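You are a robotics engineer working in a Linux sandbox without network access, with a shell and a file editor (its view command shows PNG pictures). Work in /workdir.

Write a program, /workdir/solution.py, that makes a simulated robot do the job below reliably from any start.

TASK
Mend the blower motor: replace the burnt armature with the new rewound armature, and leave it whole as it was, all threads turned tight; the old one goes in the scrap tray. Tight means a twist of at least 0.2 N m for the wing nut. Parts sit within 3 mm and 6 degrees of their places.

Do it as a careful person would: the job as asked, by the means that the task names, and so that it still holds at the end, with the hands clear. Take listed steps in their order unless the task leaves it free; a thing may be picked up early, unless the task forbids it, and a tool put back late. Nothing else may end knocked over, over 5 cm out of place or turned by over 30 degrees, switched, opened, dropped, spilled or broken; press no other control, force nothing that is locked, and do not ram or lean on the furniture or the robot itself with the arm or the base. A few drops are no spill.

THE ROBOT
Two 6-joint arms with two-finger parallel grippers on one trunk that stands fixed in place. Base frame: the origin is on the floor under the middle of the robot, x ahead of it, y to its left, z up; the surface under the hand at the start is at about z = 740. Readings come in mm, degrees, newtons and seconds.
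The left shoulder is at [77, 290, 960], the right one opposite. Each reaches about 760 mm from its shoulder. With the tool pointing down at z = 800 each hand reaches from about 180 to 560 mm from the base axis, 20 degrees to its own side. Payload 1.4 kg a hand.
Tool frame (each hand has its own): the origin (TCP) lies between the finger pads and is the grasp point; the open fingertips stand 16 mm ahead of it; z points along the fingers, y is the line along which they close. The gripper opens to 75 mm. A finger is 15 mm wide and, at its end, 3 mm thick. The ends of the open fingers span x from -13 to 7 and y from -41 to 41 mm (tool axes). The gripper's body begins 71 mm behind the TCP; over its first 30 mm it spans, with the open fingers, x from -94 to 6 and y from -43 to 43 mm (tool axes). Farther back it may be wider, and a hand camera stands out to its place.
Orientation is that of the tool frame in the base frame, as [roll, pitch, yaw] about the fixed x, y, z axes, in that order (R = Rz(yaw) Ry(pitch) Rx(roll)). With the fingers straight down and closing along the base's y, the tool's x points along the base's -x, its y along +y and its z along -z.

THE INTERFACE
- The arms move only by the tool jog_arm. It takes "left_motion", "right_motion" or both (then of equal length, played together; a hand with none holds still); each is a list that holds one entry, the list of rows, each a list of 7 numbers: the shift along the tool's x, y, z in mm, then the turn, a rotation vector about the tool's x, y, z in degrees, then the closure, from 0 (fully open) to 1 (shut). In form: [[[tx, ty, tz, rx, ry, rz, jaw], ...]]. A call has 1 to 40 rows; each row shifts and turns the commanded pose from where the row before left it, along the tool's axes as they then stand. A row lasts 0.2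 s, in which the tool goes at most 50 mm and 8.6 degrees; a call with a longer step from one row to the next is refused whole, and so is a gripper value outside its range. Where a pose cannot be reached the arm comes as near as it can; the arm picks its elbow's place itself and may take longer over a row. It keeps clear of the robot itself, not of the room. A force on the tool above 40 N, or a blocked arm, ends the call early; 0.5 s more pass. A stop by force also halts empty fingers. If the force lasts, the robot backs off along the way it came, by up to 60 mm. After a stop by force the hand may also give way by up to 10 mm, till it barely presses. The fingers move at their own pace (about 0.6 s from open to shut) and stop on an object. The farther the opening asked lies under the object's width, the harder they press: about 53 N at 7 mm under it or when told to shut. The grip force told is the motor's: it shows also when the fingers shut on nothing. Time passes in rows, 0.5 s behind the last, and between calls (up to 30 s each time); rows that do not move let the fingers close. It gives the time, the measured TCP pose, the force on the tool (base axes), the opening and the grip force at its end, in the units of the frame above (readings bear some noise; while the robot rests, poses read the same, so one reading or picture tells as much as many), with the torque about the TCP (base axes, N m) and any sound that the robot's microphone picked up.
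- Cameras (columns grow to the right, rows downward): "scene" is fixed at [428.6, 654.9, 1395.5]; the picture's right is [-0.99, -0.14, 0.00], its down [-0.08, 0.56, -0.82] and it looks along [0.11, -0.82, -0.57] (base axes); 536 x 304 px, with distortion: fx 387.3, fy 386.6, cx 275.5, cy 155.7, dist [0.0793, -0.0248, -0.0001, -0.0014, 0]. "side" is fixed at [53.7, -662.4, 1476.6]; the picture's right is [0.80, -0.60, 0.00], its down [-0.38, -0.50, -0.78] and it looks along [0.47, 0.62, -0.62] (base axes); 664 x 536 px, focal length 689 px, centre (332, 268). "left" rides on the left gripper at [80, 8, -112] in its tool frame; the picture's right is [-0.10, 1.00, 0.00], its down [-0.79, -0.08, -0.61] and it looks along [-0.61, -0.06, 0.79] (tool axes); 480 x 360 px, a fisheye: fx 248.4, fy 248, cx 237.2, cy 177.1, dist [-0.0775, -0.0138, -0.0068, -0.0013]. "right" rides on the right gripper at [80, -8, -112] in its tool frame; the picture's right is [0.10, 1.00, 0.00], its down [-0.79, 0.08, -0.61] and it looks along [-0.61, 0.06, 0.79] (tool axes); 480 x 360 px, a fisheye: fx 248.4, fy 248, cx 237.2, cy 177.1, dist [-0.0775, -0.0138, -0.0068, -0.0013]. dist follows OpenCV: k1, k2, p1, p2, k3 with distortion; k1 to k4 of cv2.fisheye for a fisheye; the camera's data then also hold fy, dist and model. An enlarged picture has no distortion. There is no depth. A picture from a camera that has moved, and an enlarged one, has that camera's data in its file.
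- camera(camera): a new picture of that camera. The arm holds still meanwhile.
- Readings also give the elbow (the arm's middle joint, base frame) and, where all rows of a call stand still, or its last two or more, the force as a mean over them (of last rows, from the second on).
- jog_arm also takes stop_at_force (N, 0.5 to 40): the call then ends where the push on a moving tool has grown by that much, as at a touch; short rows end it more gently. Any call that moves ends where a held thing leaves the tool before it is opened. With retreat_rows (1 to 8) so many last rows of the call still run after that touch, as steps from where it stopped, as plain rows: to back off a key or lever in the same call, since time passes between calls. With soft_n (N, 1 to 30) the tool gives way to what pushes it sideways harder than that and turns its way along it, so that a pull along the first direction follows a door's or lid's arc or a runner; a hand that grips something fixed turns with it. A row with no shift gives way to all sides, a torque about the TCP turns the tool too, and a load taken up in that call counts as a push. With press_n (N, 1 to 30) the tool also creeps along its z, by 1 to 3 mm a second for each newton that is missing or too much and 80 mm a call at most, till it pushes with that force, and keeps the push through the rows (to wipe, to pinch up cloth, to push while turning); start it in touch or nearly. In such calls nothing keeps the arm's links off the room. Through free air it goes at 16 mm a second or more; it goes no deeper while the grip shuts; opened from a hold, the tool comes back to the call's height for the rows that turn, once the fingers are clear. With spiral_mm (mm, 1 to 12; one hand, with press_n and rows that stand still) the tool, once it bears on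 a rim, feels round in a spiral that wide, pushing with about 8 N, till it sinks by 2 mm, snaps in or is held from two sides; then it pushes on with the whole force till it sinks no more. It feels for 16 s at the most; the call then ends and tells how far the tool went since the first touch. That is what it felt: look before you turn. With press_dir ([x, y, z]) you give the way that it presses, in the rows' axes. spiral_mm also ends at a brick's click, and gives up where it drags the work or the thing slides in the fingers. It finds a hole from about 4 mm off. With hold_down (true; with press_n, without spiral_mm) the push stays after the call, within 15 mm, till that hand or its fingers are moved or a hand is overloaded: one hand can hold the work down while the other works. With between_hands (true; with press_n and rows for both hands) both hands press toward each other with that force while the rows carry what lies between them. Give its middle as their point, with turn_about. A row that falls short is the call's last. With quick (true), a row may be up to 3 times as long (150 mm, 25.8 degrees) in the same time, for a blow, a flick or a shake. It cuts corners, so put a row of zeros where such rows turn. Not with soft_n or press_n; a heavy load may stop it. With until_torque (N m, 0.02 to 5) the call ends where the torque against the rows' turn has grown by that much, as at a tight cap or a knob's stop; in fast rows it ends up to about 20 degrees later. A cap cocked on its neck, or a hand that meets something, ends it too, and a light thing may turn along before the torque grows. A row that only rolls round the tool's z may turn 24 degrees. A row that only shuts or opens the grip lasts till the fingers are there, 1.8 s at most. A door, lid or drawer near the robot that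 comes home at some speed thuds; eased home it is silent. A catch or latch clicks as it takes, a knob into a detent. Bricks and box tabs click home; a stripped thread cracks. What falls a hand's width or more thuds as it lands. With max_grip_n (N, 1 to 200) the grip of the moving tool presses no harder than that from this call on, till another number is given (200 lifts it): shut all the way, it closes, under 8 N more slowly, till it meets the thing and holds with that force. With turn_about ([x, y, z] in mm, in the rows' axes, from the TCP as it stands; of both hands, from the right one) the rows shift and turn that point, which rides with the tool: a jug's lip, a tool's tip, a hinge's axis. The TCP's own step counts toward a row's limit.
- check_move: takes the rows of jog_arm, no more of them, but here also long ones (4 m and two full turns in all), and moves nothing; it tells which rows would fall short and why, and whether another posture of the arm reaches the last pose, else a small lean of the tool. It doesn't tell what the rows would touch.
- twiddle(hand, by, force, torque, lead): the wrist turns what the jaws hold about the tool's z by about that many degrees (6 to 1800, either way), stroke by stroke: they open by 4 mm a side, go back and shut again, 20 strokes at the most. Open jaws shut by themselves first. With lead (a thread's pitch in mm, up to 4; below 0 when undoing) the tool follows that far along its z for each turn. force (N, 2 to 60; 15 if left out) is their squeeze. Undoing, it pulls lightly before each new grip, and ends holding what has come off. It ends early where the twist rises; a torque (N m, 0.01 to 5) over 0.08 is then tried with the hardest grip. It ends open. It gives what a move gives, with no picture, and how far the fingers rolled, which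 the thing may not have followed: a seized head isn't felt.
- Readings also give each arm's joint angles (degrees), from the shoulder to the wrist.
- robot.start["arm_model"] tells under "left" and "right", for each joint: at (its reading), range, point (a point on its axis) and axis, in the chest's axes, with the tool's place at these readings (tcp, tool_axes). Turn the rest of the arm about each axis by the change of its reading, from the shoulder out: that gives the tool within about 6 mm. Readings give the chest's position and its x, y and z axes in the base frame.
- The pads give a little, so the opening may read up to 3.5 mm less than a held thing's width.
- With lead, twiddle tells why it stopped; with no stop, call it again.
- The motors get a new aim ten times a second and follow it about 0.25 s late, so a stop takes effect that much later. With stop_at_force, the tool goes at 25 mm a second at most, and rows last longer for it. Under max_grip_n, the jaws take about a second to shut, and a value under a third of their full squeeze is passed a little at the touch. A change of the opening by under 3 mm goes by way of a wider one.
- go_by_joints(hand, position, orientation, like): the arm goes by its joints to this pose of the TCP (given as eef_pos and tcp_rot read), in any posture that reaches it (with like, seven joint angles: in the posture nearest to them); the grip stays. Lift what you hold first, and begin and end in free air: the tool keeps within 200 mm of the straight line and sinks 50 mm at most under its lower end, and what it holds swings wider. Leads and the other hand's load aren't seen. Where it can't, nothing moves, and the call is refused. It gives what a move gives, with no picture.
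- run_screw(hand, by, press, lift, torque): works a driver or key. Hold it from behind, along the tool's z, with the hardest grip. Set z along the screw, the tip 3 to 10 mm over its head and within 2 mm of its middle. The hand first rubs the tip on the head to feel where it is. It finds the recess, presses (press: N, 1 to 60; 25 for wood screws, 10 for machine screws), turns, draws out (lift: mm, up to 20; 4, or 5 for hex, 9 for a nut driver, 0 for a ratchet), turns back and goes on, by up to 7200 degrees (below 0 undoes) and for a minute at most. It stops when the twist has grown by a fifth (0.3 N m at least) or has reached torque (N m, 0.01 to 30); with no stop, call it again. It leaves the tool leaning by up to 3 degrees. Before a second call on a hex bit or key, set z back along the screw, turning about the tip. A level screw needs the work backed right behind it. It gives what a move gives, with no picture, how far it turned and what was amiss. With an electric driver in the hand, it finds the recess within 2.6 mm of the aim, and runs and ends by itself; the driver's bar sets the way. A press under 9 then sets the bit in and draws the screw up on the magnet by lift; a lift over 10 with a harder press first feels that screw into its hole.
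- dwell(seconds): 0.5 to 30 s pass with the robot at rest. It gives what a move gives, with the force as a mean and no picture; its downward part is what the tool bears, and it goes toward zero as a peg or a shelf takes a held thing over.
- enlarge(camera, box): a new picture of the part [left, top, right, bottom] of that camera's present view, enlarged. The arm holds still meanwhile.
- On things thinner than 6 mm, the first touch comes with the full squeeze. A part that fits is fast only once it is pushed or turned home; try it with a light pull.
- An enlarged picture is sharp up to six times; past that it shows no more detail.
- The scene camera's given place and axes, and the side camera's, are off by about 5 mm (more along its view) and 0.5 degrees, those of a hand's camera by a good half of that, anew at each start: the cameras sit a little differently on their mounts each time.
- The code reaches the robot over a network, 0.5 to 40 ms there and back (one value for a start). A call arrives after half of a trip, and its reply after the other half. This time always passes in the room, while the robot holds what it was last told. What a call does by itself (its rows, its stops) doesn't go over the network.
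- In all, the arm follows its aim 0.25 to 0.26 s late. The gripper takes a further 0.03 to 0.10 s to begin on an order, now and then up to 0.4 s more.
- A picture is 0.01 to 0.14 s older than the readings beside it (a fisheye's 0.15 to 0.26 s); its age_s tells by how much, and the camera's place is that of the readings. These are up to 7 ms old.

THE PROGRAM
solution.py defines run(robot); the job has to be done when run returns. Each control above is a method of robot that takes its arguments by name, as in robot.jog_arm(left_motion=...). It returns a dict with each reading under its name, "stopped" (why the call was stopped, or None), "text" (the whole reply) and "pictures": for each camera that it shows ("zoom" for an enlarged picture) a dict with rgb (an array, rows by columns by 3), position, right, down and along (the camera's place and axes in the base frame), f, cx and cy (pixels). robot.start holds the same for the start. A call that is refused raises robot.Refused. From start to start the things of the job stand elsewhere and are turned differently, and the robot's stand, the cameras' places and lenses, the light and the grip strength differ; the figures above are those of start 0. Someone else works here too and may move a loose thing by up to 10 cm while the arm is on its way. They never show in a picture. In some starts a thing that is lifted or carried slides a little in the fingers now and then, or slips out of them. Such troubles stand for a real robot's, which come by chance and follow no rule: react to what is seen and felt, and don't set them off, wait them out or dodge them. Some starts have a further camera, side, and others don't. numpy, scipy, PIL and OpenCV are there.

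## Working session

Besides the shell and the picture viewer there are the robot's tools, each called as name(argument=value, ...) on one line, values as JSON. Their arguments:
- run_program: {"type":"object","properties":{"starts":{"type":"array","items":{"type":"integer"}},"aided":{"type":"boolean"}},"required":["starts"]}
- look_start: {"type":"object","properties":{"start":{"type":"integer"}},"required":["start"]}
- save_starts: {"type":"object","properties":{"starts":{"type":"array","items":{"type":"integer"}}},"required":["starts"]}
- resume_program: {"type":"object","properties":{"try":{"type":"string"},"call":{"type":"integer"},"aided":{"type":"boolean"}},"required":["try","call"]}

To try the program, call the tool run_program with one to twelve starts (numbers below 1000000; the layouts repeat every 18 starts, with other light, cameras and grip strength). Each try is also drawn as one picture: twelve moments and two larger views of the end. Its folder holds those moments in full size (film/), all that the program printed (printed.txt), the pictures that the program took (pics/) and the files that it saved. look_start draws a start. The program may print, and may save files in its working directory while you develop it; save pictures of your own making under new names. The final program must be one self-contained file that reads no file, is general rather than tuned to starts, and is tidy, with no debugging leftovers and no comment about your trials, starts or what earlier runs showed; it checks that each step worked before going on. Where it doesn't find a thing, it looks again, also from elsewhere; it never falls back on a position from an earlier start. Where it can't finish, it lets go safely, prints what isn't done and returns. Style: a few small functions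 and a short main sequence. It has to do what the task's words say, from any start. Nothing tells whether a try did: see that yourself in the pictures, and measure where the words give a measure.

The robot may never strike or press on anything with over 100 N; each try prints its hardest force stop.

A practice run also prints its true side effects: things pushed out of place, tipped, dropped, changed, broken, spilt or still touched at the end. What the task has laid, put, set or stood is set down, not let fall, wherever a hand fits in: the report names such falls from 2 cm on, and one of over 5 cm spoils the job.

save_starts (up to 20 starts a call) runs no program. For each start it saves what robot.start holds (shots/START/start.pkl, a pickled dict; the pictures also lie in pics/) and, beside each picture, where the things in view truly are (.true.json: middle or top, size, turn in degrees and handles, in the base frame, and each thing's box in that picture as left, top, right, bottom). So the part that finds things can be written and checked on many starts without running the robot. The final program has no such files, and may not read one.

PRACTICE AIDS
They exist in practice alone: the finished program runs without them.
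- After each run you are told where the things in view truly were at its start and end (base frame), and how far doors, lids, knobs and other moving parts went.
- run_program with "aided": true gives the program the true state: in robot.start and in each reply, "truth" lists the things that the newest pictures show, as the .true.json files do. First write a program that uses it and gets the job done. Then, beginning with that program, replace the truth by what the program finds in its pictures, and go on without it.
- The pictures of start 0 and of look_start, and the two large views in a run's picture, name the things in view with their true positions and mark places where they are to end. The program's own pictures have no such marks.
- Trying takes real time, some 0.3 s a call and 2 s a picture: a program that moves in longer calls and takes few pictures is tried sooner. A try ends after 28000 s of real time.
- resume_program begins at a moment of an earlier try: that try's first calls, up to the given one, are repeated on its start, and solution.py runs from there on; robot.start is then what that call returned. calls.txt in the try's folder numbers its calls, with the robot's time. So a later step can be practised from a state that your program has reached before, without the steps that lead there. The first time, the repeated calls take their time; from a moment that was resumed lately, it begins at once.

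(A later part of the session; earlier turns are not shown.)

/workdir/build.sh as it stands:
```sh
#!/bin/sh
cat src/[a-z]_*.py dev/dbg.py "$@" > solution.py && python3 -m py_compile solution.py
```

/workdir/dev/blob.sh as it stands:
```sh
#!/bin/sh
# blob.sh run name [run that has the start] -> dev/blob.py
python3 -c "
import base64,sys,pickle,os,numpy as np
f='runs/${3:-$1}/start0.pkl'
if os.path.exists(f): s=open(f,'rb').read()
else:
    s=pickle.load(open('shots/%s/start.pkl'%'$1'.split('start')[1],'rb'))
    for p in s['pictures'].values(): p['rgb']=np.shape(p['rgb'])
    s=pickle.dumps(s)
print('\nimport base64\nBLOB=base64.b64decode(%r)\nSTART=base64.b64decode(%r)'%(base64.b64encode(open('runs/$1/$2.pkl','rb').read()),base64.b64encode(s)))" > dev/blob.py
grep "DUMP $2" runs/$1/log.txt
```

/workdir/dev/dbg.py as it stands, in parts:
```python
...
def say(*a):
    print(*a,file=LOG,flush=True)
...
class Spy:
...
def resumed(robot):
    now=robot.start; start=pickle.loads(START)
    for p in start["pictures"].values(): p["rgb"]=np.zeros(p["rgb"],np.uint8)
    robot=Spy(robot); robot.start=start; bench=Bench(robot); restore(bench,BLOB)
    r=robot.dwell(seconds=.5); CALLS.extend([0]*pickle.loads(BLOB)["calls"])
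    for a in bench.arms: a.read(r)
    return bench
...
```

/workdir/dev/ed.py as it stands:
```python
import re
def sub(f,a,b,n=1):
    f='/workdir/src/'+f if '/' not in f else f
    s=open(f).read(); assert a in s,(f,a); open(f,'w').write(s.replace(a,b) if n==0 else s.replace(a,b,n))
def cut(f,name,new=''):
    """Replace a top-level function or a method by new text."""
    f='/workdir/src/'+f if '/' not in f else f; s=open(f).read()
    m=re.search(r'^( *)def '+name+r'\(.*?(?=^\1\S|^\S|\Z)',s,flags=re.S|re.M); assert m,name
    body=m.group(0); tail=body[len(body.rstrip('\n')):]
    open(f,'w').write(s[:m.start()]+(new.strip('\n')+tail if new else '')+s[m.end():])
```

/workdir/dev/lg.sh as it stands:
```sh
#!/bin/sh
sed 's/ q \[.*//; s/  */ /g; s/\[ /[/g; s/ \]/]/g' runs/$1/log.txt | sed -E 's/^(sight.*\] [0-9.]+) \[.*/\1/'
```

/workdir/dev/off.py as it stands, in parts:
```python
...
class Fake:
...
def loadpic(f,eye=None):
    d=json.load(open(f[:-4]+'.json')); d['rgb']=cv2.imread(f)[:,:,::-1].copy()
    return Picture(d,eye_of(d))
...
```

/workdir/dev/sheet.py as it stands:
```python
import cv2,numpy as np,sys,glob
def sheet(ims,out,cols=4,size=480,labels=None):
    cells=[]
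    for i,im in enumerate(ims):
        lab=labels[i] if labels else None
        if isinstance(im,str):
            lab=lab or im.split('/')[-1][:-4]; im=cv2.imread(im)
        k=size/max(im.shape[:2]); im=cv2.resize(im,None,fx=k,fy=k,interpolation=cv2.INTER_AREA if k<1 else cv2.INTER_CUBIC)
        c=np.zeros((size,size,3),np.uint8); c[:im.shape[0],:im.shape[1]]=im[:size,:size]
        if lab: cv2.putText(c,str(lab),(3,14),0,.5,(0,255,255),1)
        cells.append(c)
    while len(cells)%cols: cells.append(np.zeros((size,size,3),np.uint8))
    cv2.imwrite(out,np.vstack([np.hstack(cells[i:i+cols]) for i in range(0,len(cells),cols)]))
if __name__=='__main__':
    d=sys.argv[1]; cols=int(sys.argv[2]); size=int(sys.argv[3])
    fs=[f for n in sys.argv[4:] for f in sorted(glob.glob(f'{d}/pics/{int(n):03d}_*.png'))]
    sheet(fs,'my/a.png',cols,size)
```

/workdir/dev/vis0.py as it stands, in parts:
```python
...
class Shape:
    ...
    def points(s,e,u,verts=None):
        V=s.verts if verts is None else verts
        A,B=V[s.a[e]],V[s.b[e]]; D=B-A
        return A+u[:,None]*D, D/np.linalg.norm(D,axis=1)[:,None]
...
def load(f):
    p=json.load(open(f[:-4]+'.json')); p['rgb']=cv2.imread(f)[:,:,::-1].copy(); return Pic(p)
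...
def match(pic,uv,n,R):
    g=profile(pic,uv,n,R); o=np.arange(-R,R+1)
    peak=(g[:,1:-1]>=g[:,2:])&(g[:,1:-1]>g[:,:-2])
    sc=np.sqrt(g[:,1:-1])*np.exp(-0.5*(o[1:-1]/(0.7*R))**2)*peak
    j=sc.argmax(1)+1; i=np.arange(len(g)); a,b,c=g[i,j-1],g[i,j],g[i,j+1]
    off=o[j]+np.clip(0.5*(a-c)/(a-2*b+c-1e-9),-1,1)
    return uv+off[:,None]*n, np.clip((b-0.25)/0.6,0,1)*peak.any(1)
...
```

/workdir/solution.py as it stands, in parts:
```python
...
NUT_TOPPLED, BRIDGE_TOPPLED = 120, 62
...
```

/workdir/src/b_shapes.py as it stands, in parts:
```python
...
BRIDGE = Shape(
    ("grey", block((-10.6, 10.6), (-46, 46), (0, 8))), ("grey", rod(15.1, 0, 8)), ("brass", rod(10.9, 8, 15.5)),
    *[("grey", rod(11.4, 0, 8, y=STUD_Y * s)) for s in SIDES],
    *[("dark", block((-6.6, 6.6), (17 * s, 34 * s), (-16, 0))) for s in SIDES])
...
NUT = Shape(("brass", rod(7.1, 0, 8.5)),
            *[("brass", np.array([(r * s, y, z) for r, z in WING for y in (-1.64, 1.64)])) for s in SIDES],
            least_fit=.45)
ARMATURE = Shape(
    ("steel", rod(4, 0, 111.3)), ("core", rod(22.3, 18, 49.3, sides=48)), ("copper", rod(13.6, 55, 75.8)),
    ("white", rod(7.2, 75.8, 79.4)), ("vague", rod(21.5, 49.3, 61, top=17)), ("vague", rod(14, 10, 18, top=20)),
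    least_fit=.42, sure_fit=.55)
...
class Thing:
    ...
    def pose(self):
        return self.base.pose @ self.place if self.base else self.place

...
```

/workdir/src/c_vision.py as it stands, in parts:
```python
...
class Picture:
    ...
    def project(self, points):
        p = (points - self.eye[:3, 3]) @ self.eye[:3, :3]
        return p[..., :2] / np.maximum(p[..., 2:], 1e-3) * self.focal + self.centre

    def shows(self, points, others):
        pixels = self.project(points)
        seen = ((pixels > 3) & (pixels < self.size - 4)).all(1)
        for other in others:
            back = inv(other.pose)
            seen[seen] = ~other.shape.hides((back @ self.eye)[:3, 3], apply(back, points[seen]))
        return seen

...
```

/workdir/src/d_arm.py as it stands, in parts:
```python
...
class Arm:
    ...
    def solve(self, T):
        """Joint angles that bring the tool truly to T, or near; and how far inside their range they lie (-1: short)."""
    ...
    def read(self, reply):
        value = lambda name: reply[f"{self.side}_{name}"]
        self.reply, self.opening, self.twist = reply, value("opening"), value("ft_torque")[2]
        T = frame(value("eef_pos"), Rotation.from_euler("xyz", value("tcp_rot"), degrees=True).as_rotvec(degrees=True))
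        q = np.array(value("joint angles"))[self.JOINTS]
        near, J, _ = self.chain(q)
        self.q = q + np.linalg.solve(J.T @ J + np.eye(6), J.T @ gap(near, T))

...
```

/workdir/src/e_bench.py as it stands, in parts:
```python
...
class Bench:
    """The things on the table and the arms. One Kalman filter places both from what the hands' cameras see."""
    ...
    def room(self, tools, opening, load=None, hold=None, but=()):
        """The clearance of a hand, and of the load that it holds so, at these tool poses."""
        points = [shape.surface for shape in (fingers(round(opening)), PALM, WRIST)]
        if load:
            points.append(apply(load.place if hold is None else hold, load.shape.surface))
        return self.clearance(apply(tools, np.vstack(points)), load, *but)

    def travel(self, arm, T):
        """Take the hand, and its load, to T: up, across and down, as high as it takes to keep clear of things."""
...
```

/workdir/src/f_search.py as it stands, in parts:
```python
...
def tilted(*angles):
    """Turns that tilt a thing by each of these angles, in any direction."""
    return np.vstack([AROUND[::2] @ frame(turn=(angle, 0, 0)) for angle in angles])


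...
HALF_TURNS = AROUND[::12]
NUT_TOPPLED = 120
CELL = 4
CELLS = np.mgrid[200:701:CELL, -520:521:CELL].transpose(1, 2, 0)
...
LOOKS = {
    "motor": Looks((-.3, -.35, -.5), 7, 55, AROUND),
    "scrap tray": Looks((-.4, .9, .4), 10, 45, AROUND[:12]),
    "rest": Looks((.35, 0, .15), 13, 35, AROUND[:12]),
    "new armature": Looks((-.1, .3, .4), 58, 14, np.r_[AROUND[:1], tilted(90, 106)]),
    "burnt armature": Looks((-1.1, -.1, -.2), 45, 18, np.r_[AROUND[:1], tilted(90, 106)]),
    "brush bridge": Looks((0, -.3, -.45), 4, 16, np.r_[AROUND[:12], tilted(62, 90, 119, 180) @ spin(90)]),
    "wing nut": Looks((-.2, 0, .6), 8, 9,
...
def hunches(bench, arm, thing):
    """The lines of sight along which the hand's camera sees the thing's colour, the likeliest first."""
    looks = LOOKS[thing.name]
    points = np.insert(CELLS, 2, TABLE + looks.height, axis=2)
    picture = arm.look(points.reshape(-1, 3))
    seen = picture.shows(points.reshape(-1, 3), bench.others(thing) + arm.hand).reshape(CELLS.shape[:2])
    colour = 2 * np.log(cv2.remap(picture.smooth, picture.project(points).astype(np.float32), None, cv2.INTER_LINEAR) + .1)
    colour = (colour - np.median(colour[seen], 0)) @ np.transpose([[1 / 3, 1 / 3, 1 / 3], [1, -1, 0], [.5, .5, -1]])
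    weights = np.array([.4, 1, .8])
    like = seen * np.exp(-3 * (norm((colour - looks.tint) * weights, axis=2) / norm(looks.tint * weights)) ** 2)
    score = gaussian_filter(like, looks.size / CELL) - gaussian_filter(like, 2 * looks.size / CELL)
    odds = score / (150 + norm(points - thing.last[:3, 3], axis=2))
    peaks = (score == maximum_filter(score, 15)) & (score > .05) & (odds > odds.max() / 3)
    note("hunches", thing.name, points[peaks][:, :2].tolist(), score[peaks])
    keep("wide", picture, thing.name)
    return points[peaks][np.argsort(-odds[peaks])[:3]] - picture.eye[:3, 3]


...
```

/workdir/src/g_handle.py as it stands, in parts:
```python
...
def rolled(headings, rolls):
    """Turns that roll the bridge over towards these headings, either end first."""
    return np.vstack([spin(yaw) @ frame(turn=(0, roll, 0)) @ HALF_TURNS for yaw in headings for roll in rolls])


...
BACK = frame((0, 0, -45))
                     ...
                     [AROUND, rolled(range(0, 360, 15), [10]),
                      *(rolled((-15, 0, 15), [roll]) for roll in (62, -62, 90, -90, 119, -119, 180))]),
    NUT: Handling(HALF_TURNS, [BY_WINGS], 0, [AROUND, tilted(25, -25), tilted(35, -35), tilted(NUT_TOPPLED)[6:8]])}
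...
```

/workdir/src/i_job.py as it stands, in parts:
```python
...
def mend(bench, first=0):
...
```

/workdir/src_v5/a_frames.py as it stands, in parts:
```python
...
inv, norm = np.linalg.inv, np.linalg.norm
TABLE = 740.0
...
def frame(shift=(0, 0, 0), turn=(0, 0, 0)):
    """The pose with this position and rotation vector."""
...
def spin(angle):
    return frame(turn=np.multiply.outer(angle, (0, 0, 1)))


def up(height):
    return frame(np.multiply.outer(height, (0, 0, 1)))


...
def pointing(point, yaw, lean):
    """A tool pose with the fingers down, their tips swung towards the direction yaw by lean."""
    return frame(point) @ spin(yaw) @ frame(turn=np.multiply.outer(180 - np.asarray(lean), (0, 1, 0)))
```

```bash
cd /workdir && export PYTHONPATH=$PYTHONPATH:dev && cat > /tmp/t.py <<'E'
exec(open('dev/off.py').read())
r=Fake(0); b=Bench(r); a=b.arms[0]; print(a.range)
L=np.arange(-70,81,5.)
for p in [(300,200),(330,200),(370,200),(410,200),(450,200),(370,100),(370,0),(370,410),(500,200)]:
    out=[]
    for yaw in (-105,-90,-75,-60,-45,-30,0,30,45,60,75,90,105):
        T=pointing(np.broadcast_to((*p,760),(len(L),3)),np.full(len(L),yaw),L)
        e=a.solve(np.array([T,T@BACK,up(20)@T]))[1].min(0)>4
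        rm=np.array([b.room(t@frame(np.outer(np.linspace(0,1,4),BACK[:3,3])),32).min()>3 for t in T])
        ok=L[e&rm]; out.append(f'{yaw}:'+(f'{ok.min():.0f}..{ok.max():.0f}' if len(ok) else '-'))
    print(p,' '.join(out))
E
python3 /tmp/t.py
```

```text
[[-148.  173.]
 [ -88.  118.]
 [  34.  175.]
 [ -88.   88.]
 [   2.  178.]
 [-118.  118.]]
(300, 200) -105:-35..40 -90:-35..50 -75:-35..50 -60:-35..35 -45:-35..15 -30:-35..10 0:-35..5 30:-35..5 45:-35..15 60:-35..35 75:-35..25 90:-35..10 105:-35..-10
(330, 200) -105:-35..40 -90:-35..50 -75:-35..50 -60:-35..50 -45:-35..30 -30:-30..20 0:-30..20 30:-35..20 45:-35..30 60:-35..45 75:-35..30 90:-35..15 105:-35..-10
(370, 200) -105:-35..45 -90:-35..50 -75:-35..50 -60:-30..50 -45:-25..50 -30:-25..45 0:-25..35 30:-35..45 45:-35..50 60:-35..50 75:-35..35 90:-35..15 105:-35..-5
(410, 200) -105:-35..45 -90:-35..50 -75:-35..50 -60:-25..50 -45:-20..50 -30:-20..50 0:-20..50 30:-25..50 45:-35..50 60:-35..50 75:-35..40 90:-35..20 105:-35..-5
(450, 200) -105:-35..45 -90:-35..50 -75:-25..50 -60:-20..50 -45:-15..50 -30:-15..50 0:-15..50 30:-20..50 45:-25..50 60:-35..50 75:-35..45 90:-35..25 105:-35..0
(370, 100) -105:-35..50 -90:-30..50 -75:-25..50 -60:-20..50 -45:-20..50 -30:-20..45 0:-20..35 30:-35..45 45:-35..50 60:-35..40 75:-35..20 90:-35..-10 105:-
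(370, 0) -105:-20..50 -90:-15..50 -75:-10..50 -60:-5..50 -45:-5..50 -30:-5..45 0:-10..35 30:-30..45 45:-35..45 60:-35..25 75:-35..0 90:- 105:-
(370, 410) -105:-35..-10 -90:-35..15 -75:-35..35 -60:-35..50 -45:-35..50 -30:-35..45 0:-25..35 30:-25..45 45:-25..50 60:-30..50 75:-35..50 90:-35..50 105:-35..45
(500, 200) -105:-35..45 -90:-30..50 -75:-15..50 -60:-10..50 -45:-5..50 -30:-5..50 0:0..50 30:-5..50 45:-10..50 60:-25..50 75:-35..50 90:-35..30 105:-35..0
```

```bash
cd /workdir && export PYTHONPATH=$PYTHONPATH:dev && python3 - <<'E'
from ed import *
sub('g_handle.py','*(rolled((-15, 0, 15), [roll]) for roll in (62, -62, 90, -90, 119, -119, 180))]),','*(rolled((60, 120, 240, 300), [roll]) for roll in BRIDGE_TOPPLED)]),')
sub('f_search.py','tilted(62, 90, 119, 180) @ spin(90)','tilted(*BRIDGE_TOPPLED) @ spin(90)')
sub('f_search.py','NUT_TOPPLED = 120','NUT_TOPPLED, BRIDGE_TOPPLED = 120, (62, 90, 119, 180)')
E
export OMP_NUM_THREADS=1 OPENBLAS_NUM_THREADS=1; (timeout 560 python3 dev/dryb.py 0 1 3 5 > /tmp/b1.txt 2>&1 &  S=1 timeout 560 python3 dev/dryb.py 7 8 10 11 > /tmp/b2.txt 2>&1; wait); cat /tmp/b1.txt /tmp/b2.txt
```

```text
0 [407. 189.] -131 119 ok l90/w16.5 ->62 l50/w21 27 s
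0 [420. 169.] -5 119 ok l105/w16.5 ->62 l45/w21 26 s
0 [446. 165.] -64 180 ok l130/w16.5 ->90 l45/w21 l20/w29.5 31 s
0 [478. 207.] 140 90 ok l40/w21 l20/w29.5 4 s
1 [453. 335.] -161 62 ok l25/w21 l30/w29.5 3 s
1 [506. 365.] 29 180 ok l125/w16.5 ->90 l65/w21 ->0 l20/w29.5 39 s
1 [499. 354.] -21 90 ok l90/w21 ->62 l35/w21 23 s
1 [437. 367.] 178 180 ok l125/w16.5 ->90 l65/w21 27 s
3 [348. 450.] 76 119 ok l90/w21 ->62 l35/w21 21 s
3 [359. 380.] -174 119 ok l90/w16.5 ->62 l35/w21 l1/w29.5 24 s
3 [309. 380.] 19 62 ok l40/w21 1 s
3 [407. 369.] -31 90 ok l70/w21 1 s
5 [385. 274.] 55 119 ok l90/w21 ->62 l35/w21 23 s
5 [373. 278.] -4 90 ok l85/w21 ->62 l45/w21 21 s
5 [378. 252.] 131 180 ok l125/w16.5 ->90 l65/w21 26 s
5 [358. 266.] 60 90 ok l55/w21 1 s
Counter({'ok': 16})
7 [404. 258.] -28 180 ok l130/w16.5 ->90 l45/w21 l15/w29.5 32 s
7 [402. 191.] -170 180 ok l130/w16.5 ->90 l65/w21 28 s
7 [386. 277.] -107 119 ok l90/w21 ->62 l45/w21 25 s
7 [297. 261.] 173 90 ok l80/w16.5 ->62 l50/w21 22 s
8 [358. 493.] -80 119 ok l90/w21 ->62 l45/w21 25 s
8 [463. 409.] 44 62 ok l55/w21 1 s
8 [377. 403.] 3 119 ok l105/w16.5 ->62 l40/w21 24 s
8 [361. 414.] 66 119 ok l90/w21 ->62 l40/w21 23 s
10 [411. 349.] -111 90 ok l65/w21 1 s
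10 [372. 411.] 110 180 ok l135/w16.5 ->90 l75/w21 ->62 l45/w21 l10/w29.5 46 s
10 [429. 336.] 142 180 ok l125/w16.5 ->90 l75/w21 27 s
10 [380. 329.] 151 90 ok l70/w16.5 ->62 l50/w21 23 s
11 [428. 362.] 81 119 ok l90/w21 ->62 l45/w21 23 s
11 [362. 440.] 95 62 ok l45/w21 1 s
11 [429. 437.] 82 119 ok l105/w16.5 ->62 l45/w21 24 s
11 [308. 525.] 28 62 ok l45/w21 1 s
Counter({'ok': 16})
```

```bash
cd /workdir && cat > dev/x21.py <<'E'

def run(robot):
    bench=resumed(robot)
    if bench.bridge.last[2,3]<0: bench.bridge.last=frame(bench.working.pose[:3,3])
    mend(bench,FIRST)
E
sh dev/blob.sh 050_start94 trouble501; echo "FIRST=5" >> dev/blob.py; ./build.sh dev/blob.py dev/x21.py
```

```text
DUMP trouble501.pkl 501
```

resume_program(try="050_start94", call=501)

```text
start 94: the program ran to its end; ended at 1514 s after 362 calls; force stops 0; side effects: none; picture: runs/051_start94/film.png
truly, at the start (base frame, mm): rewound armature middle [591.0, 6.0, 796.0], turned -89.0 degrees; brush bridge middle [497.0, 70.0, 831.0], turned -90.0 degrees; wing nut middle [497.0, 116.0, 848.0], turned -90.0 degrees; wing nut middle [497.0, 24.0, 848.0], turned -90.0 degrees; burnt armature middle [497.0, 70.0, 806.0], turned -90.0 degrees; scrap top [515.0, -350.0, 744.0], turned -90.0 degrees; scrap tray middle [515.0, -350.0, 755.0], turned -90.0 degrees
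truly, at the end (base frame, mm): rewound armature middle [497.0, 70.0, 806.0], turned -91.0 degrees; brush bridge middle [496.0, 70.0, 831.0], turned -90.0 degrees; wing nut middle [497.0, 116.0, 848.0], turned -110.0 degrees; wing nut middle [497.0, 24.0, 848.0], turned -137.0 degrees; burnt armature middle [527.0, -330.0, 767.0], turned -21.0 degrees; scrap top [515.0, -349.0, 744.0], turned -90.0 degrees; scrap tray middle [515.0, -349.0, 755.0], turned -90.0 degrees
The motor is mended.
```

```bash
cd /workdir && sh dev/lg.sh 051_start94 | cut -c1-210 | head -70; sh dev/blob.sh 050_start95 trouble228; echo "FIRST=2" >> dev/blob.py; ./build.sh dev/blob.py dev/x21.py
```

```text
travel left [380. 90. 990.] level [891. 891.] spare 20.0 [40. 40.]
sight motor [0.96 0.51 -1.56 0.03 -0.31 0.02] 0.87
sight rest [0.18 0.01 -0.02 -0.04 0.06 -0.02] 0.89
sight wing nut [0.32 0.25 -0.57 -0.06 -0.03 -0.06] 0.84
sight wing nut [0.05 0.23 -0.23 -0.02 0. -0.07] 0.82
refine brush bridge [-0.88 4.65 -14.05 3.35 -2.66 -0.46] 0.2 place [0. 0. 94. 0. 0. 0.]
hunches brush bridge [[304, 48], [352, 20]] [0.09 0.09]
 turns [(28, 0.83), (29, 0.83), (41, 0.81), (17, 0.6), (35, 0.56)] in view False 40
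 turns [(41, 0.78), (29, 0.73), (35, 0.66), (24, 0.61), (5, 0.57)] in view False 40
travel left [270. 300. 1020.] level [989. 989.] spare 20.0 [40. 40.]
travel right [380. -90. 990.] level [990. 990.] spare 20.0 [40. 40.]
sight motor [-0.5 0.38 0.66 -0.13 0.09 0.03] 0.87
sight scrap tray [-0.21 -0.14 -0.46 0.08 -0.1 0.08] 0.79
sight rest [0.35 -0.01 -0.16 -0.02 0.07 -0.01] 0.9
sight wing nut [0.12 0.24 0.19 0.03 0.01 -0.06] 0.91
sight wing nut [-0.19 -0.05 -0.03 -0.05 0.02 -0.06] 0.94
refine brush bridge [-1.25 -2.67 -19.51 8.45 -0.02 -5.95] 0.26 place [0. 0. 94. 0. 0. 0.]
hunches brush bridge [[304, 60], [352, 32]] [0.1 0.1]
 turns [(28, 0.92), (29, 0.9), (41, 0.9), (17, 0.58), (35, 0.57)] in view True 40
sight brush bridge [2. -2.6 -2.56 0.55 0.58 -0.12] 0.88
sight brush bridge [1.18 -0.18 -1.01 0. 0.3 0.11] 0.92
found brush bridge [326.35 38. 754.94] [0.49 0.87 0.] 139.0
plan brush bridge None
plan brush bridge ('left', np.float64(21.8), 'lean', 65, 21)
travel right [270. -300. 1020.] level [991. 991.] spare 20.0 [40. 40.]
travel left [380. 90. 990.] level [990. 990.] spare 20.0 [40. 40.]
sight motor [-0.99 -0.77 -0.08 0.04 0. -0.14] 0.86
sight rest [0.21 -0.15 -0.02 -0.03 0.05 -0.05] 0.88
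sight wing nut [0.27 0.24 -0.56 -0.05 -0.01 0.] 0.8
sight wing nut [-0.09 0.31 -0.4 -0.04 -0.02 -0.06] 0.81
plan brush bridge ('left', np.float64(21.8), 'lean', 65, 21)
travel left [346.28 72.01 805.79] level [891. 891.] spare 7.1 [40. 27.13]
sight brush bridge [-0.05 -1.77 2.51 -0.42 -0.07 -0.31] 0.84
sight brush bridge [-0.89 -0.95 0.46 0.59 -0.26 -0.06] 0.78
#545 918s at grip at [336.54 54.75 766.39] [-0.06 -0.57 1.34 -0.14 -0.21 0.03] F [-0.6, 0.3, 0.2] M [-0.03, 0.02, -0.01] o 36.0 0.0
#546 920s shut at [336.45 54.75 766.39] [-0.16 -0.57 1.34 -0.14 -0.2 0.02] F [0.2, -0.1, 0.6] M [-0.03, 0.03, 0.0] o 20.4 58.9
#547 922s lifted at [336.28 55.86 783.15] [-0.16 1.1 -3.24 0.28 0.18 0.02] F [0.3, 1.1, -0.7] M [0.0, -0.01, 0.02] o 20.4 58.8
refine brush bridge [-1.39 -3.01 0.8 2.66 -1.8 -0.54] 0.81 place [15.38 0.03 19.94 0.35 -118.24 0.49]
lower brush bridge tool z [0.88 0. -0.47] y [-0.01 1. -0.01] axis [0. 0.01 1.]
travel left [483.77 74.42 919.69] level [937. 949.] spare 0.0 [20.56 18.7]
sight motor [1.9 1.04 -4.44 0. 0.02 0.56] 0.87
refine brush bridge [0.89 -0.02 -0.52 -0.38 -2.3 0.38] 0.87 place [14.59 -0.06 21.58 -0.26 -120.55 0.33]
 aim [-3.16 -0.47 67.09 -0.17 -1.5 -0.48]
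sight motor [0.17 0.22 0.11 0.1 0.01 0.18] 0.86
refine brush bridge [0.31 -0.03 -0.06 0. 0.01 0.18] 0.9 place [14.48 -0.05 21.88 -0.44 -120.54 0.44]
 aim [-0.52 -0.51 36.38 -0.02 0.09 -0.04]
#559 945s hover at [482.12 73.88 891.61] [-0.52 -0.51 36.38 -0.02 0.09 -0.04] F [-0.5, 1.0, -0.8] M [-0.03, 0.0, -0.01] o 20.4 59.3
#560 950s down at [484.8 74.85 855.36] [2.16 0.47 0.13 0.5 -1.04 0.46] F [-6.7, -0.1, 6.9] M [-0.01, 0.18, 0.22] o 20.4 58.8
#561 951s opened at [484.82 74.85 856.24] F [-0.4, 0.3, -0.5] M [0.06, 0.05, -0.01] o 36.4 0.1
sight motor [-0.19 -0.77 -0. -0.05 0.03 -0.02] 0.84
refine brush bridge [0.39 0.08 0.12 -0.03 -0.17 0.] 0.78 place [0.39 0.07 91.12 -0.03 -0.17 0.]
DUMP step6.pkl 564
travel left [380. 90. 990.] level [891. 891.] spare 6.4 [27.47 40.]
sight motor [0.04 1.9 1.76 -0.09 0.05 -0.09] 0.87
sight rest [0.25 0.1 0.03 -0.06 0.08 -0.06] 0.87
sight wing nut [0.25 0.27 -0.59 -0.05 -0.04 -0.02] 0.81
sight wing nut [0.06 0.21 -0.24 -0.02 0.01 -0.08] 0.8
wrench left 20 90 -30.0 12
plan wing nut ('left', np.float64(30.0), 'lean', 20, 30.5)
travel left [332.37 114.9 800.26] level [891. 891.] spare 2.0 [40. 16.37]
sight wing nut [-1.9 -1.64 0.31 -0.2 -0.78 0.1] 0.85
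sight wing nut [-0.2 0.37 0.65 -0.06 -0.44 -0.01] 0.75
#583 988s at grip at [346.15 115.37 758.97] [-1.57 0.46 0.96 0.09 0.28 -0.11] F [-2.0, -0.1, 0.0] M [-0.01, -0.01, 0.01] o 48.3 0.1
#584 990s shut at [346.13 115.48 759.08] [-1.59 0.57 1.06 0.08 0.25 -0.11] F [-0.2, -1.3, -0.5] M [-0.01, 0.02, 0.0] o 30.3 59.3
#585 992s lifted at [345.61 116.14 777.42] [-0.52 0.67 -1.66 0.04 0.34 -0.] F [-0.4, -1.0, -0.4] M [0.04, -0.02, 0.02] o 30.3 59.1
refine wing nut [-0.02 0.45 0.17 0.24 -0.29 0.52] 0.89 place [3.27 -0.04 19.1 -117.44 -116.21 20.31]
lower wing nut tool z [0.33 -0.01 -0.94] y [0. 1. -0.01] axis [0. 0.01 1.]
travel left [491.31 28.42 884.84] level [894. 894.] spare 2.0 [22.29 17.4]
sight motor [1.73 1.38 -0.42 0.26 0.72 -0.06] 0.88
refine wing nut [1.34 0.04 -0.54 -0.1 1.26 -0.1] 0.84 place [2.61 -0.03 19.98 -116.59 -115.51 21.37]
DUMP trouble228.pkl 228
```

resume_program(try="050_start95", call=228)

```text
start 95: the program ran to its end; ended at 1476 s after 512 calls; force stops 0; side effects: none; picture: runs/052_start95/film.png
truly, at the start (base frame, mm): rewound armature middle [528.0, 309.0, 796.0], turned -10.0 degrees; brush bridge middle [497.0, 170.0, 831.0], turned -90.0 degrees; wing nut middle [497.0, 216.0, 848.0], turned -90.0 degrees; wing nut middle [497.0, 124.0, 848.0], turned -90.0 degrees; burnt armature middle [497.0, 170.0, 806.0], turned -90.0 degrees; scrap top [515.0, -250.0, 744.0], turned -90.0 degrees; scrap tray middle [515.0, -250.0, 755.0], turned -90.0 degrees; leaflet middle [721.0, 202.0, 873.0], turned -104.0 degrees
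truly, at the end (base frame, mm): rewound armature middle [497.0, 170.0, 806.0], turned -3.0 degrees; brush bridge middle [497.0, 170.0, 831.0], turned -90.0 degrees; wing nut middle [497.0, 216.0, 848.0], turned -118.0 degrees; wing nut middle [497.0, 124.0, 848.0], turned -144.0 degrees; burnt armature middle [505.0, -243.0, 767.0], turned -177.0 degrees; scrap top [515.0, -250.0, 744.0], turned -90.0 degrees; scrap tray middle [515.0, -250.0, 755.0], turned -90.0 degrees
Trouble: the brush bridge slipped out.
Trouble: the left arm stopped in row 1 (left hand): the held thing left the tool; the commanded pose is now the measured one.
The motor is mended.
```

```bash
cd /workdir && sh dev/lg.sh 052_start95 | cut -c1-200 | grep -v "^sight \(motor\|rest\|scrap\)" | awk '/DUMP step3/{exit} {print}' | head -90; sh dev/lg.sh 052_start95 | grep -B8 -A14 "TROUBLE.*arm stopped" | cut -c1-220
```

```text
travel left [380. 90. 990.] level [924. 924.] spare 5.0 [25. 25.]
sight new armature [0.58 0.74 -1.03 -0.11 -0.11 0.05] 0.73
sight wing nut [-0.2 0.44 -0.14 0.01 0.04 -0.14] 0.81
sight wing nut [-0.15 0.09 -0.25 -0.04 -0.02 -0.03] 0.92
refine brush bridge [-1.93 -0.89 -17.17 8.48 1.92 -2.88] 0.18 place [0. 0. 94. 0. 0. 0.]
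hunches brush bridge [[392, 288], [416, 328], [668, 72], [700, 228], [700, 380]] [0.11 0.12 0.19 0.2 0.17]
 turns [(13, 0.54), (43, 0.51), (6, 0.51), (21, 0.5), (0, 0.5)] in view True 40
 turns [(57, 0.96), (56, 0.88), (50, 0.88), (49, 0.87), (55, 0.87)] in view True 16
sight brush bridge [4.8 0.52 0.52 0.29 0.95 0.03] 0.88
sight brush bridge [0.27 0.01 0.78 -0.04 0.13 -0.01] 0.85
found brush bridge [408.85 315.03 755.81] [-0.02 0. -1.] 149.0
#351 676s lifted at [413.01 341.28 789.66] [-2.01 -0.28 -2.12 0.06 0.77 0.24] F [-0.4, 0.7, -0.8] M [0.02, 0.02, 0.0] o 16.7 60.6
refine brush bridge [0.1 -0.14 -0.26 -0.37 0.21 0.21] 0.89 place [8.14 -25.42 16.51 0.27 55.21 -0.46]
lower brush bridge tool z [0.28 -0.49 -0.82] y [-0.87 -0.49 -0.] axis [0.5 -0.87 0.]
travel left [380.13 341.51 783.81] level [907. 899.] spare 2.0 [17.61 23.99]
TROUBLE 355 the brush bridge slipped out
DUMP trouble355.pkl 355
 !! 356 jog_arm ['stopped in row 1 (left hand): the held thing left the tool; the commanded pose is now the measured one']
#357 692s STOPPED stopped in row 1 (left hand): the held thing left the tool; the commanded pose is now the measured one at [377.81 329.92 894.6] F [-0.7, 0.0, -0.1] M [0.0, -0.01, -0.01] o 0.0 42.6
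TROUBLE 357 the left arm stopped in row 1 (left hand): the held thing left the tool; the commanded pose is now the measured one
DUMP trouble357.pkl 357
travel left [380. 90. 990.] level [895. 895.] spare 20.0 [40. 40.]
sight motor [0.1 -0.53 -0.08 0.25 0.2 -0.15] 0.89
sight scrap tray [0.24 -0.05 -0.45 0.06 -0. 0.09] 0.86
sight rest [0.36 -0. 0.03 -0.02 0.05 0.02] 0.77
sight wing nut [0.06 0.25 0.01 0.01 0.03 -0.03] 0.88
sight wing nut [0.01 0.17 -0.24 -0.05 0.01 -0.02] 0.9
refine brush bridge [0.64 -6.27 -9.45 -5.98 -4.14 1.84] 0.23 place [0. 0. 94. 0. 0. 0.]
hunches brush bridge [[440, 316], [480, 344], [668, 68], [700, 228], [700, 376]] [0.1 0.12 0.19 0.21 0.17]
 turns [(13, 0.58), (11, 0.51), (56, 0.51), (7, 0.51), (45, 0.51)] in view True 40
 turns [(49, 0.9), (56, 0.9), (48, 0.89), (55, 0.89), (50, 0.89)] in view True 35
sight brush bridge [4.71 -3.25 -0.83 0.87 1.13 -0.03] 0.88
sight brush bridge [0.39 -0.01 0.33 -0.02 0.15 0.05] 0.87
found brush bridge [468.58 331.73 755.79] [-0.02 0.01 -1.] -59.0
```

```bash
cd /workdir && export PYTHONPATH=$PYTHONPATH:dev && cat > dev/tint.py <<'E'
exec(open('dev/off.py').read())
def wides(run,lo,hi):
    out=[]
    for f in sorted(glob.glob(f'runs/{run}/pics/*zoom*.png'),key=lambda f:int(f.split('/')[-1].split('_')[0])):
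        d=json.load(open(f[:-4]+'.json'))
        if d['f']<420: out.append(f)
    return out[lo:hi]
ims=[]
for run,sel in [('051_start94',(0,2)),('052_start95',(0,1)),('050_start100',(-16,-15)),('050_start103',(0,0))]:
    for f in wides(run,*sel):
        p=loadpic(f); points=np.insert(CELLS,2,TABLE+4,axis=2); seen=p.shows(points.reshape(-1,3),[]).reshape(CELLS.shape[:2])
        c=2*np.log(cv2.remap(p.smooth,p.project(points).astype(np.float32),None,cv2.INTER_LINEAR)+.1)
        rgb=(np.exp(c)).clip(0,255).astype(np.uint8)*seen[...,None]
        c=(c-np.median(c[seen],0))@np.transpose([[1/3,1/3,1/3],[1,-1,0],[.5,.5,-1]]); w=np.array([.4,1,.8]); tint=np.array((0,-.3,-.45))
        like=seen*np.exp(-3*(norm((c-tint)*w,axis=2)/norm(tint*w))**2)
        row=[rgb[...,::-1],np.dstack([like*255]*3)]
        for s in (16,24):
            sc=gaussian_filter(like,s/CELL)-gaussian_filter(like,2*s/CELL); im=np.dstack([(sc*1500).clip(0,255)]*3); im[(sc==maximum_filter(sc,15))&(sc>.04)]=(0,0,255); row.append(im)
        ims.append(np.hstack([r.astype(np.uint8)[::-1,::-1] for r in row]))
cv2.imwrite('my/a.png',cv2.resize(np.vstack(ims),None,fx=1.6,fy=1.6,interpolation=cv2.INTER_NEAREST))
E
ls runs/051_start94/pics | head -3; python3 -c "
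import json,glob
print(sorted(round(json.load(open(f))['f']) for f in glob.glob('runs/051_start94/pics/*zoom*.json'))[:8])"; python3 dev/tint.py
```

```text
560_zoom.json
560_zoom.png
561_zoom.json
[187, 187, 310, 330, 338, 355, 364, 364]
```

View /workdir/my/a.png

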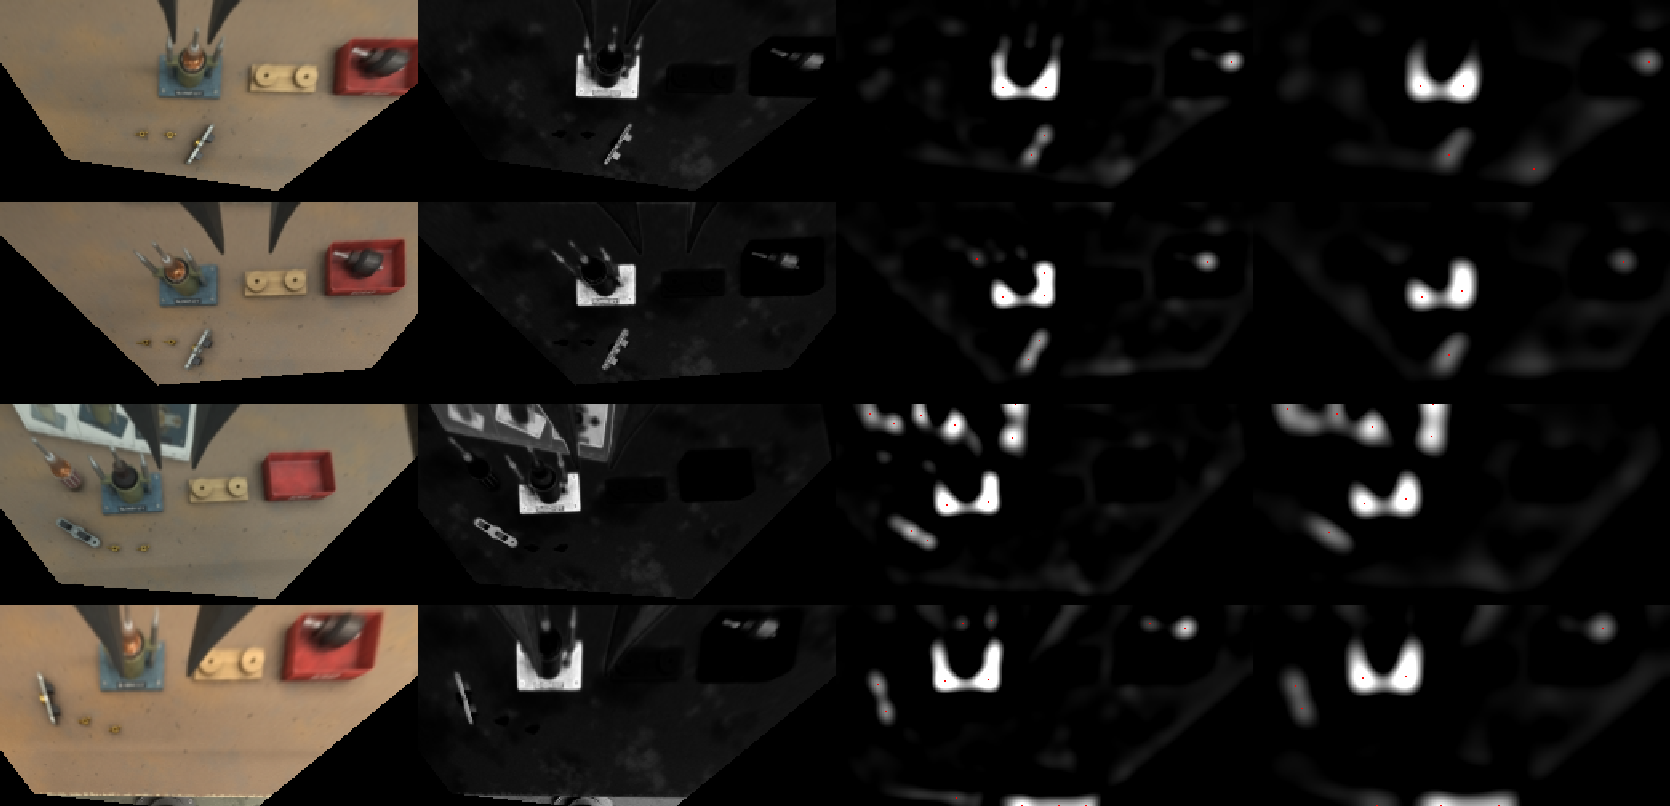

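```bash
cd /workdir && export PYTHONPATH=$PYTHONPATH:dev && python3 - <<'E'
from ed import *
sub('f_search.py','''    odds = score / (150 + norm(points - thing.last[:3, 3], axis=2))
    peaks = (score == maximum_filter(score, 15)) & (score > .05) & (odds > odds.max() / 3)
''','''    merged = gaussian_filter(score.clip(0), looks.size / CELL)  # one peak, in the middle, also for a long patch
    odds = merged / (150 + norm(points - thing.last[:3, 3], axis=2))
    peaks = (merged == maximum_filter(merged, 15)) & (score > .045) & (odds > odds.max() / 4)
''')
E
cat > /tmp/t.py <<'E'
exec(open('dev/off.py').read())
import re
# replay the wide pictures of a run: old and new peak places
for run in sys.argv[1:]:
    names=[re.match(r'hunches (.*?) \[',l)[1] for l in open(f'runs/{run}/log.txt') if l.startswith('hunches')]
    fs=[f for f in sorted(glob.glob(f'runs/{run}/pics/*zoom*.png'),key=lambda f:int(f.split('/')[-1].split('_')[0])) if json.load(open(f[:-4]+'.json'))['f']<200]
    found=[l for l in open(f'runs/{run}/log.txt') if l.startswith('found')]
    print(run,len(names),len(fs))
    if len(names)!=len(fs): continue
    for nm,f in list(zip(names,fs))[:9]:
        looks=LOOKS[nm]; p=loadpic(f); points=np.insert(CELLS,2,TABLE+looks.height,axis=2); seen=p.shows(points.reshape(-1,3),[]).reshape(CELLS.shape[:2])
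        c=2*np.log(cv2.remap(p.smooth,p.project(points).astype(np.float32),None,cv2.INTER_LINEAR)+.1)
        c=(c-np.median(c[seen],0))@np.transpose([[1/3,1/3,1/3],[1,-1,0],[.5,.5,-1]]); w=np.array([.4,1,.8]); tint=np.array(looks.tint)
        like=seen*np.exp(-3*(norm((c-tint)*w,axis=2)/norm(tint*w))**2); s=looks.size/CELL
        sc=gaussian_filter(like,s)-gaussian_filter(like,2*s); m=gaussian_filter(sc.clip(0),s)
        a=(sc==maximum_filter(sc,15))&(sc>max(.05,sc.max()/2)); b=(m==maximum_filter(m,15))&(sc>.045)&(m>m.max()/4)
        print('  ',nm,points[a][np.argsort(-sc[a])[:3],:2].tolist(),points[b][np.argsort(-m[b])[:3],:2].tolist())
E
python3 /tmp/t.py 050_start91 050_start96 050_start97 050_start105 050_start103 052_start95
```

```text
050_start91 5 5
   motor [[528, 212]] [[532, 224], [700, -80]]
   scrap tray [[592, -196]] [[592, -196]]
   rest [[552, 24]] [[552, 20], [636, -348]]
   new armature [[428, 300]] [[428, 300], [492, 72], [508, -4]]
   burnt armature [[700, 192], [636, 156], [616, -20]] [[700, 184], [700, -72], [636, -32]]
050_start96 6 6
   motor [[480, 172], [700, -44]] [[700, -56], [480, 180]]
   scrap tray [[500, -232]] [[500, -232]]
   rest [[480, -40]] [[480, -44], [520, -368], [608, -428]]
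   new armature [[496, 44]] [[496, 44], [548, 252]]
   scrap tray [[528, -244]] [[528, -244]]
   burnt armature [[540, 220], [700, -168], [700, 56]] [[700, -160], [700, 52], [540, 220]]
050_start97 9 9
   motor [[700, -8], [488, 108], [700, 216]] [[700, 0], [492, 112]]
   scrap tray [[544, -352]] [[544, -340]]
   rest [[504, -100]] [[500, -108], [580, -520], [700, -284]]
   new armature [[560, -136]] [[560, -136]]
   scrap tray [[520, -328]] [[520, -328]]
   burnt armature [[496, -300], [516, 124], [700, -192]] [[700, -188], [700, 32], [500, -304]]
   new armature [[544, -140]] [[544, -140], [436, -296]]
   new armature [[560, -140]] [[560, -140], [460, -292]]
   wing nut [[592, 116], [408, 212], [372, 84]] [[592, 116], [408, 212], [372, 84]]
050_start105 10 10
   motor [[424, 140]] [[424, 148], [700, 252], [700, -96]]
   scrap tray [[496, -328]] [[492, -308]]
   rest [[444, -64]] [[444, -72], [624, -212], [576, -520]]
   new armature [] [[512, -336], [272, 156]]
   scrap tray [[468, -268]] [[468, -268]]
   new armature [[272, 144]] [[272, 144], [464, 272]]
   new armature [[272, 176], [488, -200], [440, -52]] [[272, 176], [492, -204], [436, -56]]
   new armature [] []
   new armature [[248, 160], [520, -336], [488, 224]] [[252, 160], [408, -256], [520, -332]]
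050_start103 5 5
   motor [[472, 204], [700, 20]] [[476, 216], [700, 12]]
   scrap tray [[504, -204]] [[504, -204]]
   rest [[480, -8]] [[484, -4], [520, -348], [648, -432]]
   new armature [[464, 92]] [[464, 92]]
   burnt armature [[700, 192], [648, 168], [700, -88]] [[700, 184], [700, -72], [632, -20]]
052_start95 4 4
   brush bridge [[456, 140], [448, 244], [648, 224]] [[460, 140], [452, 244], [644, 224]]
   burnt armature [[608, -12], [500, -200], [700, -92]] [[628, -20], [700, -76], [640, 176]]
   brush bridge [[456, 140], [448, 244], [648, 224]] [[460, 140], [452, 244], [644, 224]]
   brush bridge [[456, 140], [448, 244], [640, 228]] [[460, 140], [452, 244], [640, 228]]
```

```bash
cd /workdir && export PYTHONPATH=$PYTHONPATH:dev && python3 - <<'E'
from ed import *
sub('f_search.py','merged = gaussian_filter(score.clip(0), looks.size / CELL)  # one peak, in the middle, also for a long patch','merged = gaussian_filter(score.clip(0), looks.size / CELL, mode="constant")  # one peak for a long patch')
sub('f_search.py','odds.max() / 4','odds.max() / 3')
E
for f in runs/0[3-5]*/log.txt; do grep -H -B4 "TROUBLE.*slipped" $f | grep "STOPPED\|travel\|TROUBLE" | sed 's/ F \[.*//; s/stopped in row/row/; s/: the held thing.*measured one//; s/level.*//; s/runs.//; s/.log.txt//' | tr '\n' ' '; grep -q "TROUBLE.*slipped" $f && echo; done | cut -c1-420; grep -h "^found" runs/050_start{97,99,100,103}/log.txt | grep -v "motor\|tray\|rest"; cat dev/x19.py
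```

```text
038_start55-travel left [541.81 497.55 787.75]  038_start55-#481 828s STOPPED row 20 (left hand) at [544.59 496.81 913.88]  038_start55:TROUBLE 481 the brush bridge slipped out 
040_start70-travel left [348.58 411.96 781.02]  040_start70-#183 379s STOPPED row 11 (left hand) at [348.06 411.03 779.8 ]  040_start70:TROUBLE 183 the wing nut slipped out 
050_start100-travel left [349.5  322.16 779.76]  050_start100-#198 399s STOPPED row 14 (left hand) at [351.08 321.37 780.73]  050_start100:TROUBLE 198 the wing nut slipped out 050_start100-travel left [470.74 213.31 906.24]  050_start100-#353 639s STOPPED row 15 (left hand) at [406.25 409.1  929.94]  050_start100:TROUBLE 353 the brush bridge slipped out 050_start100-travel left [470.72 212.55 906.48]  050_start100-#3
050_start103-#204 404s STOPPED row 17 (left hand) at [499.24 220.44 903.58]  050_start103:TROUBLE 204 the brush bridge slipped out 
050_start94-travel left [493.93  74.74 905.49]  050_start94-#501 831s STOPPED row 10 (left hand) at [327.46  14.65 877.12]  050_start94:TROUBLE 501 the brush bridge slipped out 
050_start95-travel left [354.35 342.44 785.89]  050_start95-#228 451s STOPPED row 27 (left hand) at [399.63 295.61 924.67]  050_start95:TROUBLE 228 the brush bridge slipped out 
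050_start97-travel right [483.83 115.02 917.63]  050_start97-#322 576s STOPPED row 12 (right hand) at [ 550.05 -122.94  996.84]  050_start97:TROUBLE 322 the new armature slipped out 
052_start95-travel left [380.13 341.51 783.81]  052_start95:TROUBLE 355 the brush bridge slipped out 
found new armature [ 547.9  -129.88  795.5 ] [-0.  0.  1.] -4.0
found burnt armature [ 515.68 -324.69  767.87] [ 0.42 -0.91 -0.02] 25.0
found new armature [ 547.94 -131.94  795.39] [-0.  0.  1.] 3.0
found wing nut [387.21 220.77 748.73] [-0.  0.  1.] 113.0
found new armature [ 522.73 -101.87  800.29] [-0.01  0.01  1.  ] -1.0
found burnt armature [ 520.7  -332.81  765.87] [ 0.33 -0.95  0.  ] 19.0
found new armature [414.58 114.61 795.32] [-0. -0.  1.] -1.0
found wing nut [351.69 325.28 748.74] [-0.  0.  1.] 105.0
found burnt armature [ 513.05 -193.56  769.56] [ 0.27  0.96 -0.01] 165.0
found brush bridge [405.8  411.58 755.72] [ 0. -0.  1.] 107.0
found new armature [491.97  91.8  791.19] [0.01 0.02 1.  ] 3.0
found burnt armature [ 531.59 -185.96  769.39] [ 0.    1.   -0.01] 180.0


def slip(bench, thing):
    places = thing.seat @ HANDLING[thing.shape].alike
    arm = take(bench, thing, bench.motor.pose @ places)
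    arm.follow(arm.line(moved(arm.pose, np.array([0, 0, -10, 30, 0, 0.]))))
    arm.send([arm.holding(arm.q)], 22 if thing.shape is ARMATURE else 40)
    thing.put(NOWHERE); arm.load, arm.weight = None, 0
    arm.grip(0); note("DROPPED")


def run(robot):
    bench = resumed(robot)
    persist(bench, slip, bench.new)
    print("result", persist(bench, put_in, bench.new))
```

```bash
cd /workdir && cat > dev/x22.py <<'E'

def run(robot):
    spy=Spy(robot); bench=Bench(spy); rng=np.random.default_rng(int(abs(robot.start["left_eef_pos"][0]*1000+robot.start["right_eef_pos"][1]*37)))
    left=[DROPS]; plain=spy.jog_arm; travel=Bench.travel; carrying=[False]
    def carry(s,arm,T):
        carrying[0]=bool(arm.load)
        try: travel(s,arm,T)
        finally: carrying[0]=False
    Bench.travel=carry
    def jog_arm(**kw):
        key=[k for k in kw if k.endswith("_motion")][0]; rows=kw[key][0]; arm=bench.arms[key[0]=="r"]
        if carrying[0] and arm.load and left[0] and 5<len(rows)<34 and rng.random()<len(rows)*RATE[arm.load.shape]:
            k=int(rng.integers(1,len(rows))); left[0]-=1
            rows=[list(r) for r in rows]+[[0]*6+[1.] for _ in range(6)]
            for r in rows[k:k+3]: r[6]=1-(arm.opening+14)/75
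            kw[key]=[rows]; say("INJECT",arm.load.name,k,"of",len(rows)-6,"from",arm.pose[:3,3])
        return plain(**kw)
    spy.jog_arm=jog_arm
    mend(bench)
DROPS=4
RATE={NUT:.006,BRIDGE:.012,ARMATURE:.008}
E
./build.sh dev/x22.py
```

```text
(no output)
```

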